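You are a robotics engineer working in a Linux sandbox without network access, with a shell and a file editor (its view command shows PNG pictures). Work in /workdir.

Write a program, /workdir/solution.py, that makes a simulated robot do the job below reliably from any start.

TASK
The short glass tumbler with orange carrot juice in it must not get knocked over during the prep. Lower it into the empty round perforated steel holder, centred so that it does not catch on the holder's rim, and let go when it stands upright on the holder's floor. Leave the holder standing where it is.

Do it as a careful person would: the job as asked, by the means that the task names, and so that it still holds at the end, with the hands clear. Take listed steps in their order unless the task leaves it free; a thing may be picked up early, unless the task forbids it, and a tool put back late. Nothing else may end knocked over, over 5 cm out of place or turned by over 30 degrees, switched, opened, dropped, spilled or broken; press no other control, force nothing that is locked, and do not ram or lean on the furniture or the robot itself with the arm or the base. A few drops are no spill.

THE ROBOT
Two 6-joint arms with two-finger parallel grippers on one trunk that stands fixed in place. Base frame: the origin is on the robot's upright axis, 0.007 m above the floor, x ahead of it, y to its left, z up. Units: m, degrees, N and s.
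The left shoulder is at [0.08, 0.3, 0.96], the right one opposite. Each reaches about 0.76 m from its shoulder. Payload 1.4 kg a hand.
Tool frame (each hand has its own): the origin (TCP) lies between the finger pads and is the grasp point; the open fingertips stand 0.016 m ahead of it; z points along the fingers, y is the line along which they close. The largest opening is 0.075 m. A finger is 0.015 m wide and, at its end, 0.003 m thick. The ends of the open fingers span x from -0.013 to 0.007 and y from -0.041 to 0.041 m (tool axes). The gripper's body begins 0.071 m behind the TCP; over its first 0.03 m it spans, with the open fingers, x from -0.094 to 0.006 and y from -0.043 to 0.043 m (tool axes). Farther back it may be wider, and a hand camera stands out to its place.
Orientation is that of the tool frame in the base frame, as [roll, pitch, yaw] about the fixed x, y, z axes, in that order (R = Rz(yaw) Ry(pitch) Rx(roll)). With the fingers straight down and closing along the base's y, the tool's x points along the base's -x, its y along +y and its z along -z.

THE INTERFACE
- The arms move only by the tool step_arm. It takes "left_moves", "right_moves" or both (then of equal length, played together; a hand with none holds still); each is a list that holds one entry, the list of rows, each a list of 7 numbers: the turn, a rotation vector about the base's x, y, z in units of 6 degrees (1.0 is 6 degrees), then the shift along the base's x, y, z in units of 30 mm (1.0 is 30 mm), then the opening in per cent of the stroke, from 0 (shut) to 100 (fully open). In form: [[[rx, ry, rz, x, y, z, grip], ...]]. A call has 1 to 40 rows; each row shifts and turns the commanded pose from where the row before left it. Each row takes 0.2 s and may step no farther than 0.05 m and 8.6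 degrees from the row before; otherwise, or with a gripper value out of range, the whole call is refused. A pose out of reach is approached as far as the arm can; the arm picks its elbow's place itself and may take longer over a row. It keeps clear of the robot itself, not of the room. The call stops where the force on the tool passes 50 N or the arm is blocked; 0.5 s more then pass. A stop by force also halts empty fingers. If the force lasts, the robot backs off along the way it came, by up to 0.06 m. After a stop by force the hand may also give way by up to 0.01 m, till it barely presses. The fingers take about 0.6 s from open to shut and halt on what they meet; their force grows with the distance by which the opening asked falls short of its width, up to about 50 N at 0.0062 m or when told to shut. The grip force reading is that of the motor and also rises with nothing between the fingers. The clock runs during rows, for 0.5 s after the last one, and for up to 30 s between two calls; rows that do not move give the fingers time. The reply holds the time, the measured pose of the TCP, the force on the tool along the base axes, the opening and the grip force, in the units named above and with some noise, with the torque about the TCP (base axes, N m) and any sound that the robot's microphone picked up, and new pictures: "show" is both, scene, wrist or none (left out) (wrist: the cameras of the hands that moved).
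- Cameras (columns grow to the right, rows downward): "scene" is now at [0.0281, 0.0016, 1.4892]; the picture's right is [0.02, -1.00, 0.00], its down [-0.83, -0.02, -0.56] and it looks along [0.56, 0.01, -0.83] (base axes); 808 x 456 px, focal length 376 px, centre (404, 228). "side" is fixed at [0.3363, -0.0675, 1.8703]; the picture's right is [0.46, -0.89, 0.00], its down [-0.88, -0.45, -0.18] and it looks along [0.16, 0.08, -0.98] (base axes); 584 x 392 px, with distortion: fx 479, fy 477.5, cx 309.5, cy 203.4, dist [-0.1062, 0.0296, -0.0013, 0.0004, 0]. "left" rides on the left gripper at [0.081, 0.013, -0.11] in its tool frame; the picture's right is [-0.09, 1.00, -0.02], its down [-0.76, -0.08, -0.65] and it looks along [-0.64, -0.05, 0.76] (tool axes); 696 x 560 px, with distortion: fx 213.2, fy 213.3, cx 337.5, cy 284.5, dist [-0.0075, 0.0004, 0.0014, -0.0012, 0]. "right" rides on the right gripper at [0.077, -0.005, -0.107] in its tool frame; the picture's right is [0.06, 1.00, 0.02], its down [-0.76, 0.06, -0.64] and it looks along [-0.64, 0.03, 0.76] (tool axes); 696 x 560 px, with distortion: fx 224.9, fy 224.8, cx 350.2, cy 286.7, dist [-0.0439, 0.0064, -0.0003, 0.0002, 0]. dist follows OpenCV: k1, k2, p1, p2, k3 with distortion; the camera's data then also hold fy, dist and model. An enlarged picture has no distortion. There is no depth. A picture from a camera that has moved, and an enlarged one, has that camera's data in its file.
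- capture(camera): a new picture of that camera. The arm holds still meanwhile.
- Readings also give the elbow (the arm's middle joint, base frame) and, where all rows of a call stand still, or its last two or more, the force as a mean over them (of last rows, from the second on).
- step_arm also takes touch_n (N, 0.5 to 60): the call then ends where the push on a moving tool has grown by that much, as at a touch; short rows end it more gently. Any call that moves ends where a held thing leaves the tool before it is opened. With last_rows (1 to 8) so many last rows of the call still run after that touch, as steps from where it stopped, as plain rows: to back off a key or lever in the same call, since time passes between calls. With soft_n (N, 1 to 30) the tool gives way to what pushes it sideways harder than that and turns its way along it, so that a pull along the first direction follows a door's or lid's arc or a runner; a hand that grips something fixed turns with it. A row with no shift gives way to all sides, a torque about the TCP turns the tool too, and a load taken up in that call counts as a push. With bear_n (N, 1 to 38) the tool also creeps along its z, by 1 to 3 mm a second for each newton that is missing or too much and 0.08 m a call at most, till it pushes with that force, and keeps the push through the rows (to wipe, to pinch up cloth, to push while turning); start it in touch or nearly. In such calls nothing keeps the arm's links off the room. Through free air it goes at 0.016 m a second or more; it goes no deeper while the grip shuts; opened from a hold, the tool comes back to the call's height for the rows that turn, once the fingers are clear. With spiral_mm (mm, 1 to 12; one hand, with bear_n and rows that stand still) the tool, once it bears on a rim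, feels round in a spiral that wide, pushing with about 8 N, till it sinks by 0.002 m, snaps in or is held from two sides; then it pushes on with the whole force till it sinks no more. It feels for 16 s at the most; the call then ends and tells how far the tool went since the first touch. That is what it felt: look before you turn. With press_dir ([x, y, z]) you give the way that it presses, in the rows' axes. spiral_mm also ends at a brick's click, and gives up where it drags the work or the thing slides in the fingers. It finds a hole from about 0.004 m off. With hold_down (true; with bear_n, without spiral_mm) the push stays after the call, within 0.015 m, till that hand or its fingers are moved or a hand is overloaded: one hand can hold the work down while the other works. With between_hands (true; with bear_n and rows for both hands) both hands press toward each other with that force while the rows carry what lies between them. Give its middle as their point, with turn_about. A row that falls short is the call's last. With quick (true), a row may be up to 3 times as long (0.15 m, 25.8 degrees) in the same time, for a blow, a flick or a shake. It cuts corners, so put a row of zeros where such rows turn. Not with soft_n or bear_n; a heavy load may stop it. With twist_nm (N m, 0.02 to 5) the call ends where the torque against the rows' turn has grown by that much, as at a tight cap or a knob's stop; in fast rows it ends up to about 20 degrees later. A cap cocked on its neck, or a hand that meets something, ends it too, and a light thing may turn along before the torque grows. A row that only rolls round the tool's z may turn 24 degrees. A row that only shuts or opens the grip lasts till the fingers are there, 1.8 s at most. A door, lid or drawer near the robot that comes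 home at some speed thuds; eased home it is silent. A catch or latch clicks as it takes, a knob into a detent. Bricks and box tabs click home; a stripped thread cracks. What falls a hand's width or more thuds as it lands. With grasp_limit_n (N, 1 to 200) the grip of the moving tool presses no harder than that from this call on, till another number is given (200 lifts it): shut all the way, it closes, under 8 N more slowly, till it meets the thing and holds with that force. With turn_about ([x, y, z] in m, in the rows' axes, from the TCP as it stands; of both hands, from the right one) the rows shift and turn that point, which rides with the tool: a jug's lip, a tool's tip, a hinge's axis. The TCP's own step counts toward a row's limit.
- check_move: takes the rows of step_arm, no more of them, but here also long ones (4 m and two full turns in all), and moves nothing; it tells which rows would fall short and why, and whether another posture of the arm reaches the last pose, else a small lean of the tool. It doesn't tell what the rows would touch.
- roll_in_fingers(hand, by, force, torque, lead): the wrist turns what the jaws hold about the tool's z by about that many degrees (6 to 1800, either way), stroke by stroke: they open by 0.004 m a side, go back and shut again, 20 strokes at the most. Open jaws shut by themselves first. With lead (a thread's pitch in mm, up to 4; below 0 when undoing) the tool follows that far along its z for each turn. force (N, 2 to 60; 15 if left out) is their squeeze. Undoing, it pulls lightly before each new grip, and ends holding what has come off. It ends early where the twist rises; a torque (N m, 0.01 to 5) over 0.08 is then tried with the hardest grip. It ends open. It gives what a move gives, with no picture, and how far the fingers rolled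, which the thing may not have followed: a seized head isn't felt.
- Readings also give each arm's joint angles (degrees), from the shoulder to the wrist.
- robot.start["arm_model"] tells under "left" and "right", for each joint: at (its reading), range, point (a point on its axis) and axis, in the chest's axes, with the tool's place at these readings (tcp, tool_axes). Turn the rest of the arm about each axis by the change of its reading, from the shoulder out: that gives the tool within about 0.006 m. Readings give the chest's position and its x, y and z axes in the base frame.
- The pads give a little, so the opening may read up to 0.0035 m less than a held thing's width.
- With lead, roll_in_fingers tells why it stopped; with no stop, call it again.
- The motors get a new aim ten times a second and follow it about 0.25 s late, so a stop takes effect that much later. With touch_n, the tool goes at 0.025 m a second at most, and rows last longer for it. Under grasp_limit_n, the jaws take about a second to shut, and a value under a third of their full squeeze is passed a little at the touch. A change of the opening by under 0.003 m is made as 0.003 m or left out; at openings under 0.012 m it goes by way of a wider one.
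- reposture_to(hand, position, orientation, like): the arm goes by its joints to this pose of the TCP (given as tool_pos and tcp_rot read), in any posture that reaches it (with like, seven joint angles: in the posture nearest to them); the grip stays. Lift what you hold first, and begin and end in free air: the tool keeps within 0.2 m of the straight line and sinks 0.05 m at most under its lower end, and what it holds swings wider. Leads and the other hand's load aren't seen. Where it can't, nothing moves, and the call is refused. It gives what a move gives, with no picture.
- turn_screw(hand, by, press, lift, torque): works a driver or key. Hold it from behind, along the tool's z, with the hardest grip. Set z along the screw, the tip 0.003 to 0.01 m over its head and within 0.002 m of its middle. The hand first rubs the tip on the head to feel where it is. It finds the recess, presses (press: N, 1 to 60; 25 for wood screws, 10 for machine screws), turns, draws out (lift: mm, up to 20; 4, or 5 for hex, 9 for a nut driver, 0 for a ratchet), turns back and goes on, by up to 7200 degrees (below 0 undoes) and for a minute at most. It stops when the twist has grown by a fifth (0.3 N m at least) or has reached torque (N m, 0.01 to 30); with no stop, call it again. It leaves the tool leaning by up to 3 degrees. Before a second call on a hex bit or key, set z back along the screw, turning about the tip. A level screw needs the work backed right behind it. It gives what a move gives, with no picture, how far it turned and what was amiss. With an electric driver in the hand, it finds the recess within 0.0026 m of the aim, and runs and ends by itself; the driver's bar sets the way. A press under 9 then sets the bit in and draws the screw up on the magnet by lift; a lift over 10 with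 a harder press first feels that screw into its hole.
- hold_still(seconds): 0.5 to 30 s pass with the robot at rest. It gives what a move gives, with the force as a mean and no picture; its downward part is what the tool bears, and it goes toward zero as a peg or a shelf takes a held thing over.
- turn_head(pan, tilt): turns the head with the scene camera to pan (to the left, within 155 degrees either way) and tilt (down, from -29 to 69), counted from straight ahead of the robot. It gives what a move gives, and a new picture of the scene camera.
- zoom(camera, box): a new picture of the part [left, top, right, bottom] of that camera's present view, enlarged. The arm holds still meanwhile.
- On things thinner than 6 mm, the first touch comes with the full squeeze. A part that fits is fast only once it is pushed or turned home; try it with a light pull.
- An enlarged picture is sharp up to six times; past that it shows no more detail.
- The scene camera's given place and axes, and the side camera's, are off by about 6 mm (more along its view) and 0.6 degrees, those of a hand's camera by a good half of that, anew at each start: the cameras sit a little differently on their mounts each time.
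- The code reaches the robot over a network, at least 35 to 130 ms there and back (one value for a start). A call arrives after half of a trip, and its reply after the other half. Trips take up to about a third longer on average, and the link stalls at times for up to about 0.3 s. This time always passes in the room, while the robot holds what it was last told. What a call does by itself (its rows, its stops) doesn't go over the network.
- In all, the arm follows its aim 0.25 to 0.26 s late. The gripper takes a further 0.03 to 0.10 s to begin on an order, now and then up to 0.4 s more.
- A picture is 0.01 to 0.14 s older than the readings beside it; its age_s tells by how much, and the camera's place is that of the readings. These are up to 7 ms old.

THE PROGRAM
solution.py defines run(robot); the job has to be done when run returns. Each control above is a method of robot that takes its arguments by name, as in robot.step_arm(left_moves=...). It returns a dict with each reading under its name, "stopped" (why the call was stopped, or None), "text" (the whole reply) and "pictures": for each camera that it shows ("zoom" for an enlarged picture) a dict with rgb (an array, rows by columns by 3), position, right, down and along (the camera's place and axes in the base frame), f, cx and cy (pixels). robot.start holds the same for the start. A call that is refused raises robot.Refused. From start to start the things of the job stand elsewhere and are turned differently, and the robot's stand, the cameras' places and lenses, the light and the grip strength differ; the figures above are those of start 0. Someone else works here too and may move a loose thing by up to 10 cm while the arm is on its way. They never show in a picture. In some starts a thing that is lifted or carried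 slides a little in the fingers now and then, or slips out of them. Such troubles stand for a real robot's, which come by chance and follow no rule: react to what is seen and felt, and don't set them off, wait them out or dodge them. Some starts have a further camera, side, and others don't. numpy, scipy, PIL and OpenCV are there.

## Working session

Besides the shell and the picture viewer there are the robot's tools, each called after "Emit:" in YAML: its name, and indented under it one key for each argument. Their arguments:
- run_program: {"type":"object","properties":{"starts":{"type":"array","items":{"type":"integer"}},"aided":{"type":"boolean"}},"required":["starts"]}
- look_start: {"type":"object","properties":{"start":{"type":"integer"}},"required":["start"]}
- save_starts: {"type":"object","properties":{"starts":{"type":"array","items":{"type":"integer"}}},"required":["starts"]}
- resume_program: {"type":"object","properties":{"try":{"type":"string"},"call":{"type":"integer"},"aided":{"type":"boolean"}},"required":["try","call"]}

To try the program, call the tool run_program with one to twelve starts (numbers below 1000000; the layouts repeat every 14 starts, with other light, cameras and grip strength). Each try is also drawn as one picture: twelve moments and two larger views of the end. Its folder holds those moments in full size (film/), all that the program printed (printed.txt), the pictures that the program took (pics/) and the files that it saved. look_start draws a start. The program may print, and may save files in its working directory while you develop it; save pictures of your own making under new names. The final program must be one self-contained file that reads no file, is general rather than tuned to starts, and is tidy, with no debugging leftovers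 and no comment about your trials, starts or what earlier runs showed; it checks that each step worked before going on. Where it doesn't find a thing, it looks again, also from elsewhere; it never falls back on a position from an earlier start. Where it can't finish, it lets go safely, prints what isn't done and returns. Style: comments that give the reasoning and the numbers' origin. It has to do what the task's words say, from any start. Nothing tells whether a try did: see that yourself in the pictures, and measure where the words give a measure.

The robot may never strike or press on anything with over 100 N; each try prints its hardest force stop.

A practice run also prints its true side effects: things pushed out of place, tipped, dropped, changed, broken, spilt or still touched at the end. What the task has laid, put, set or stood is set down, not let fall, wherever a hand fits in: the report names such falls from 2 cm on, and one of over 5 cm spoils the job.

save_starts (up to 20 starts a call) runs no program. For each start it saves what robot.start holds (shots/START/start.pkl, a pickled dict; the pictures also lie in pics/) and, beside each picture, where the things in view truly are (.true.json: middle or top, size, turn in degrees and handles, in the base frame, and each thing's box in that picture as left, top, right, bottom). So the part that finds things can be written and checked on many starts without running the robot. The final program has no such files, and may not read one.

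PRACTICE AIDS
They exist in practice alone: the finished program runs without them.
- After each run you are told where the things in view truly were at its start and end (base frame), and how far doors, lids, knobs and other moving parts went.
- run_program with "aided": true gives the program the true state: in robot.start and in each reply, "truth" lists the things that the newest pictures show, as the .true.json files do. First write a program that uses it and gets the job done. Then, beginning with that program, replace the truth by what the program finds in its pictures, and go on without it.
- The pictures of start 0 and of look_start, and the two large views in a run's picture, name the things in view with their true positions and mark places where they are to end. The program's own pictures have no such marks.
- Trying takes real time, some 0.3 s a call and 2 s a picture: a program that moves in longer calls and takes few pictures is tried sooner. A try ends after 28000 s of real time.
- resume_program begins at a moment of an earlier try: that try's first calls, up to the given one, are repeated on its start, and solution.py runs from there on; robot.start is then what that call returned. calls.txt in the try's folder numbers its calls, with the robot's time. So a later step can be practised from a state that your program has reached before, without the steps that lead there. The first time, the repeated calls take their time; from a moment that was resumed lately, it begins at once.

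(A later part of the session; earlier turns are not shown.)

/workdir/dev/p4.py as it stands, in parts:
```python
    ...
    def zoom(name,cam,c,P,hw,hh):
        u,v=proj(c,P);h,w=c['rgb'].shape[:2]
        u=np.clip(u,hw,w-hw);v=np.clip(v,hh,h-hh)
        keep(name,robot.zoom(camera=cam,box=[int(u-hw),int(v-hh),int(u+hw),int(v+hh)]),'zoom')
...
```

View /workdir/my/ends030.png

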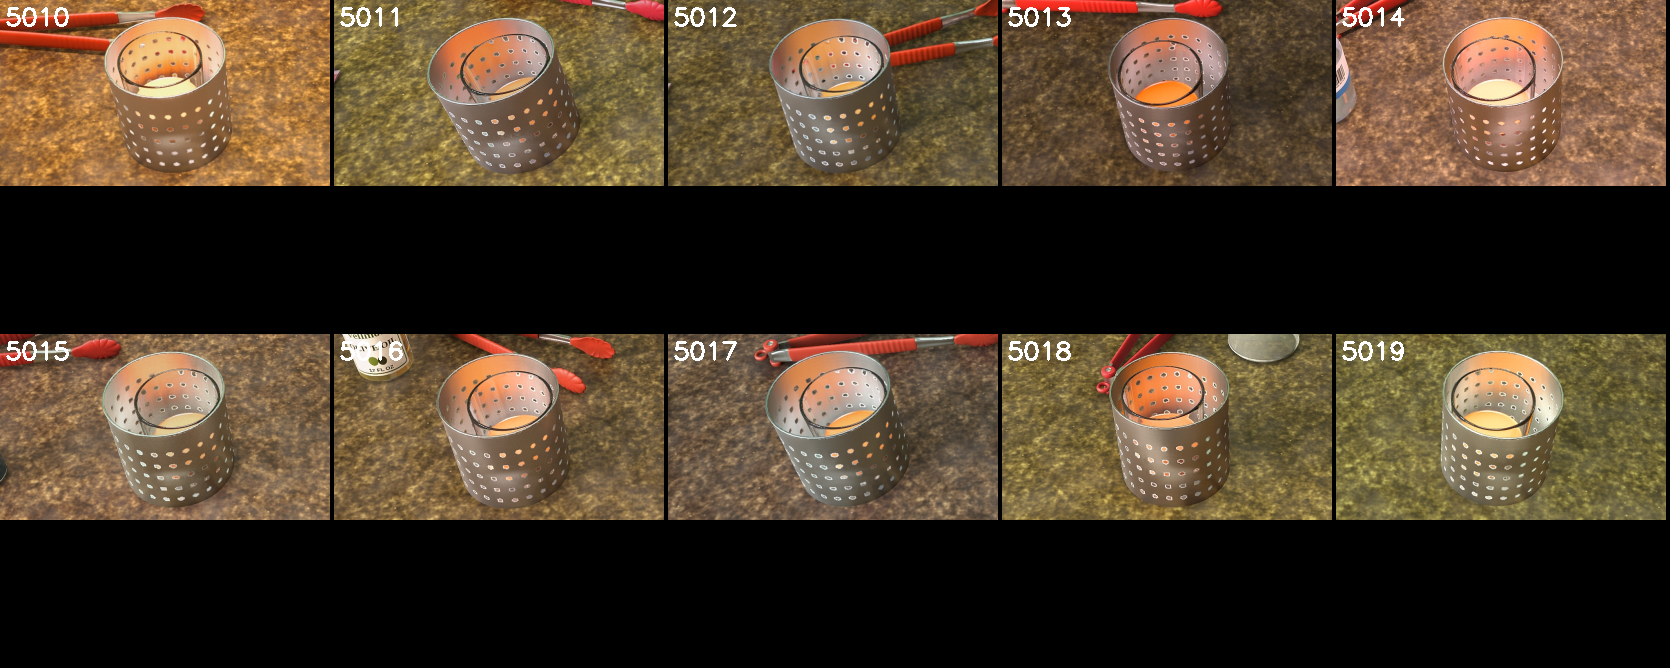

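View /workdir/runs/030_start5014/film.png

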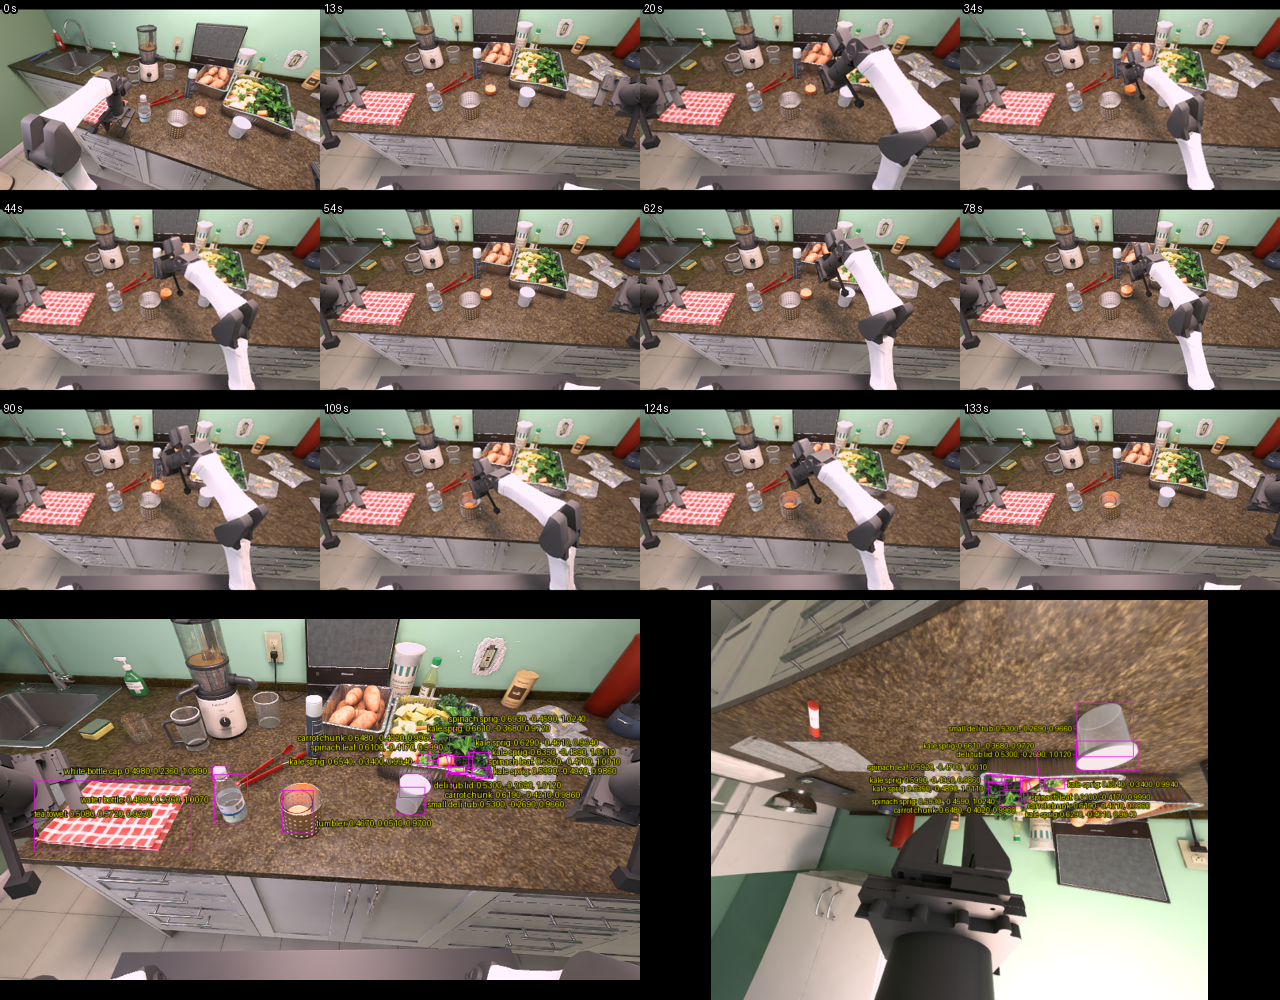

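Emit:
run_program:
  starts: [5020,5021,5022,5023]

```text
start 5020: the program ran to its end; ended at 134 s after 95 calls; force stops 0; side effects: none; picture: runs/031_start5020/film.png
truly, at the start (base frame, m): tumbler middle [0.426, -0.08, 0.956], turned 131.0 degrees; cutlery holder top [0.545, 0.22, 0.913], turned 9.0 degrees; salt lid middle [0.465, 0.378, 1.045], turned -88.0 degrees; salt canister middle [0.465, 0.378, 0.977], turned -88.0 degrees; tea towel middle [0.458, 0.649, 0.913], its own corners [[0.354, 0.475, 0.911], [0.359, 0.477, 0.913], [0.357, 0.484, 0.914], [0.357, 0.489, 0.916]], 26% lying open; second prep counter cupboard door middle [0.402, -0.259, 0.515], turned to 0.0 degrees (shut 0.0, open 94.0); steel cutlery holder middle [0.545, 0.22, 0.963], turned 9.0 degrees; spinach leaf middle [0.688, -0.319, 0.988], turned -121.0 degrees; spinach leaf middle [0.676, -0.373, 0.992], turned -110.0 degrees; carrot chunk middle [0.697, -0.321, 0.975], turned -107.0 degrees; kale sprig middle [0.686, -0.395, 0.976], turned -75.0 degrees; kale sprig middle [0.721, -0.237, 0.984], turned -70.0 degrees; apple piece middle [0.713, -0.159, 0.999], turned -96.0 degrees; kale sprig middle [0.712, -0.36, 0.954], turned 67.0 degrees; carrot chunk middle [0.723, -0.299, 0.986], turned -102.0 degrees; kale sprig middle [0.731, -0.264, 0.963], turned -143.0 degrees
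truly, at the end (base frame, m): tumbler middle [0.549, 0.214, 0.96], turned 171.0 degrees; cutlery holder top [0.545, 0.22, 0.913], turned 9.0 degrees; salt lid middle [0.465, 0.378, 1.045], turned -88.0 degrees; salt canister middle [0.465, 0.378, 0.977], turned -88.0 degrees; tea towel middle [0.458, 0.649, 0.913], its own corners [[0.354, 0.475, 0.911], [0.359, 0.477, 0.913], [0.357, 0.484, 0.914], [0.357, 0.489, 0.916]], 26% lying open; steel cutlery holder middle [0.545, 0.22, 0.963], turned 9.0 degrees; spinach leaf middle [0.676, -0.373, 0.992], turned -110.0 degrees; tongs middle [0.639, 0.271, 0.925], turned -74.0 degrees; kale sprig middle [0.686, -0.395, 0.976], turned -75.0 degrees
truly, parts that move: second prep counter cupboard door turns from 0 (shut) to 94 (open) degrees: 0 at the start, 0 to 0 on the way, 0 at the end; juicer dial turns from 0 (shut) to 60 (open) degrees: 0 at the start, 0 to 0 on the way, 0 at the end; juicer auger turns from 0 (shut) to 360 (open) degrees: 0 at the start, 0 to 0 on the way, 0 at the end
Starting over: stopped in row 7 (left hand): the held thing left the tool; the commanded pose is now the measured one
Done: the glass stands in the holder.

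start 5021: the program ran to its end; ended at 168 s after 129 calls; force stops 0; side effects: none; picture: runs/031_start5021/film.png
truly, at the start (base frame, m): tumbler middle [0.628, -0.109, 0.955], turned -132.0 degrees; cutlery holder top [0.609, 0.107, 0.911], turned 14.0 degrees; steel cutlery holder middle [0.609, 0.107, 0.962], turned 14.0 degrees; tea towel middle [0.649, 0.549, 0.912], its own corners [[0.55, 0.372, 0.91], [0.554, 0.374, 0.912], [0.553, 0.381, 0.913], [0.552, 0.386, 0.915]], 26% lying open; pulp cup middle [0.796, 0.179, 0.966], turned -143.0 degrees; second prep counter cupboard door middle [0.619, -0.361, 0.514], turned to 0.0 degrees (shut 0.0, open 94.0)
truly, at the end (base frame, m): tumbler middle [0.611, 0.1, 0.959], turned -115.0 degrees; cutlery holder top [0.609, 0.107, 0.911], turned 13.0 degrees; tea towel middle [0.649, 0.549, 0.912], its own corners [[0.55, 0.372, 0.91], [0.554, 0.374, 0.912], [0.553, 0.381, 0.913], [0.552, 0.386, 0.915]], 26% lying open
truly, parts that move: second prep counter cupboard door turns from 0 (shut) to 94 (open) degrees: 0 at the start, 0 to 0 on the way, 0 at the end
Done: the glass stands in the holder.

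start 5022: the program ran to its end; ended at 197 s after 147 calls; force stops 0; side effects: none; picture: runs/031_start5022/film.png
truly, at the start (base frame, m): tumbler middle [0.611, -0.196, 0.95], turned 1.0 degrees; cutlery holder top [0.615, 0.128, 0.906], turned -84.0 degrees; red pitcher middle [0.591, -0.45, 1.032], turned -44.0 degrees; steel cutlery holder middle [0.615, 0.128, 0.957], turned -84.0 degrees; pitcher lid middle [0.574, -0.433, 1.175], turned -44.0 degrees; second prep counter cupboard door middle [0.504, -0.331, 0.509], turned to 0.0 degrees (shut 0.0, open 94.0); tea towel middle [0.706, 0.556, 0.906], its own corners [[0.575, 0.402, 0.904], [0.58, 0.403, 0.906], [0.58, 0.41, 0.908], [0.58, 0.415, 0.91]], 26% lying open; spinach leaf middle [0.776, -0.436, 0.983], turned -136.0 degrees; spinach leaf middle [0.756, -0.488, 0.986], turned -119.0 degrees; carrot chunk middle [0.784, -0.44, 0.969], turned -117.0 degrees; kale sprig middle [0.762, -0.51, 0.969], turned -84.0 degrees; olive oil bottle middle [0.78, -0.104, 1.0], turned -156.0 degrees; apple piece middle [0.827, -0.282, 0.992], turned -105.0 degrees; kale sprig middle [0.793, -0.48, 0.947], turned 59.0 degrees; kale sprig middle [0.828, -0.36, 0.978], turned -84.0 degrees; carrot chunk middle [0.814, -0.422, 0.98], turned -112.0 degrees
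truly, at the end (base frame, m): tumbler middle [0.612, 0.121, 0.954], turned 34.0 degrees; cutlery holder top [0.616, 0.13, 0.906], turned -84.0 degrees; pitcher lid middle [0.574, -0.433, 1.175], turned -44.0 degrees; red pitcher middle [0.591, -0.45, 1.032], turned -44.0 degrees
truly, parts that move: second prep counter cupboard door turns from 0 (shut) to 94 (open) degrees: 0 at the start, 0 to 0 on the way, 0 at the end
Starting over: stopped in row 4 (left hand): the held thing left the tool; the commanded pose is now the measured one
Done: the glass stands in the holder.

start 5023: the program ran to its end; ended at 95 s after 70 calls; force stops 0; side effects: none; picture: runs/031_start5023/film.png
truly, at the start (base frame, m): tumbler middle [0.468, -0.1, 0.958], turned 36.0 degrees; cutlery holder top [0.452, 0.144, 0.915], turned 143.0 degrees; deli tub lid middle [0.45, 0.341, 1.004], turned 125.0 degrees; small deli tub middle [0.45, 0.341, 0.959], turned 125.0 degrees; tea towel middle [0.461, 0.607, 0.915], its own corners [[0.364, 0.43, 0.913], [0.369, 0.432, 0.915], [0.367, 0.438, 0.916], [0.367, 0.443, 0.919]], 26% lying open; cotton candy middle [0.568, -0.266, 1.004], turned -145.0 degrees; steel cutlery holder middle [0.452, 0.144, 0.965], turned 143.0 degrees; second prep counter cupboard door middle [0.444, -0.302, 0.518], turned to 0.0 degrees (shut 0.0, open 94.0); pulp cup middle [0.66, -0.092, 0.966], turned -113.0 degrees; spinach leaf middle [0.732, -0.349, 0.992], turned -125.0 degrees; spinach leaf middle [0.723, -0.404, 0.994], turned -107.0 degrees; carrot chunk middle [0.741, -0.351, 0.979], turned -105.0 degrees
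truly, at the end (base frame, m): tumbler middle [0.456, 0.134, 0.962], turned 63.0 degrees; cutlery holder top [0.452, 0.144, 0.915], turned 143.0 degrees; deli tub lid middle [0.45, 0.341, 1.004], turned 125.0 degrees; small deli tub middle [0.45, 0.341, 0.959], turned 125.0 degrees; tea towel middle [0.461, 0.607, 0.915], its own corners [[0.364, 0.43, 0.913], [0.369, 0.432, 0.915], [0.367, 0.438, 0.916], [0.367, 0.443, 0.919]], 26% lying open; cotton candy middle [0.568, -0.266, 1.004], turned -145.0 degrees; steel cutlery holder middle [0.452, 0.144, 0.965], turned 143.0 degrees
truly, parts that move: second prep counter cupboard door turns from 0 (shut) to 94 (open) degrees: 0 at the start, 0 to 0 on the way, 0 at the end
Done: the glass stands in the holder.
```

```bash
cd /workdir && python - <<'E'
import cv2,numpy as np,glob
ims=[]
for s in range(5020,5024):
    im=cv2.resize(cv2.imread(sorted(glob.glob(f'runs/031_start{s}/pics/*zoom.png'))[-1]),(354,200),interpolation=cv2.INTER_AREA)
    cv2.putText(im,str(s),(5,25),0,0.8,(255,255,255),2);ims.append(im)
cv2.imwrite('my/ends031.png',np.hstack(ims))
E
md5sum solution.py runs/030_start5010/solution.py runs/031_start5023/solution.py; grep -nE '\bopen\(|pickle|truth|imwrite|start [0-9]|trial' solution.py; grep -nE '^(import|from) ' solution.py
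```

```text
0d0a86038a2329214ab5141101e8d6c8  solution.py
0d0a86038a2329214ab5141101e8d6c8  runs/030_start5010/solution.py
0d0a86038a2329214ab5141101e8d6c8  runs/031_start5023/solution.py
9:from collections import namedtuple
10:from contextlib import suppress
11:from itertools import takewhile
13:import cv2
14:import numpy as np
15:from scipy import ndimage as ndi
16:from scipy.spatial.transform import Rotation as Rot
```

View /workdir/my/ends031.png

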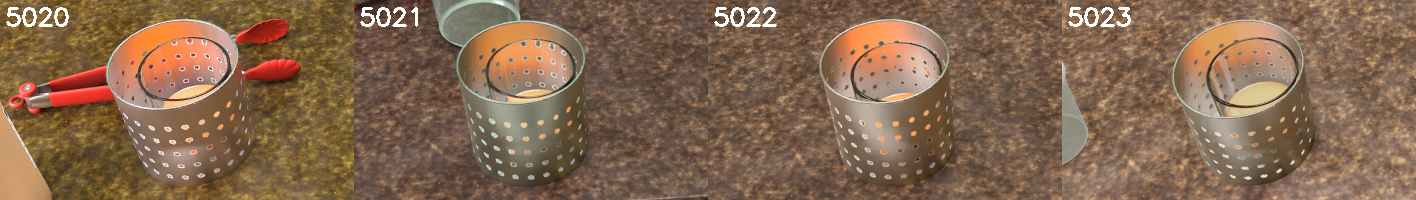

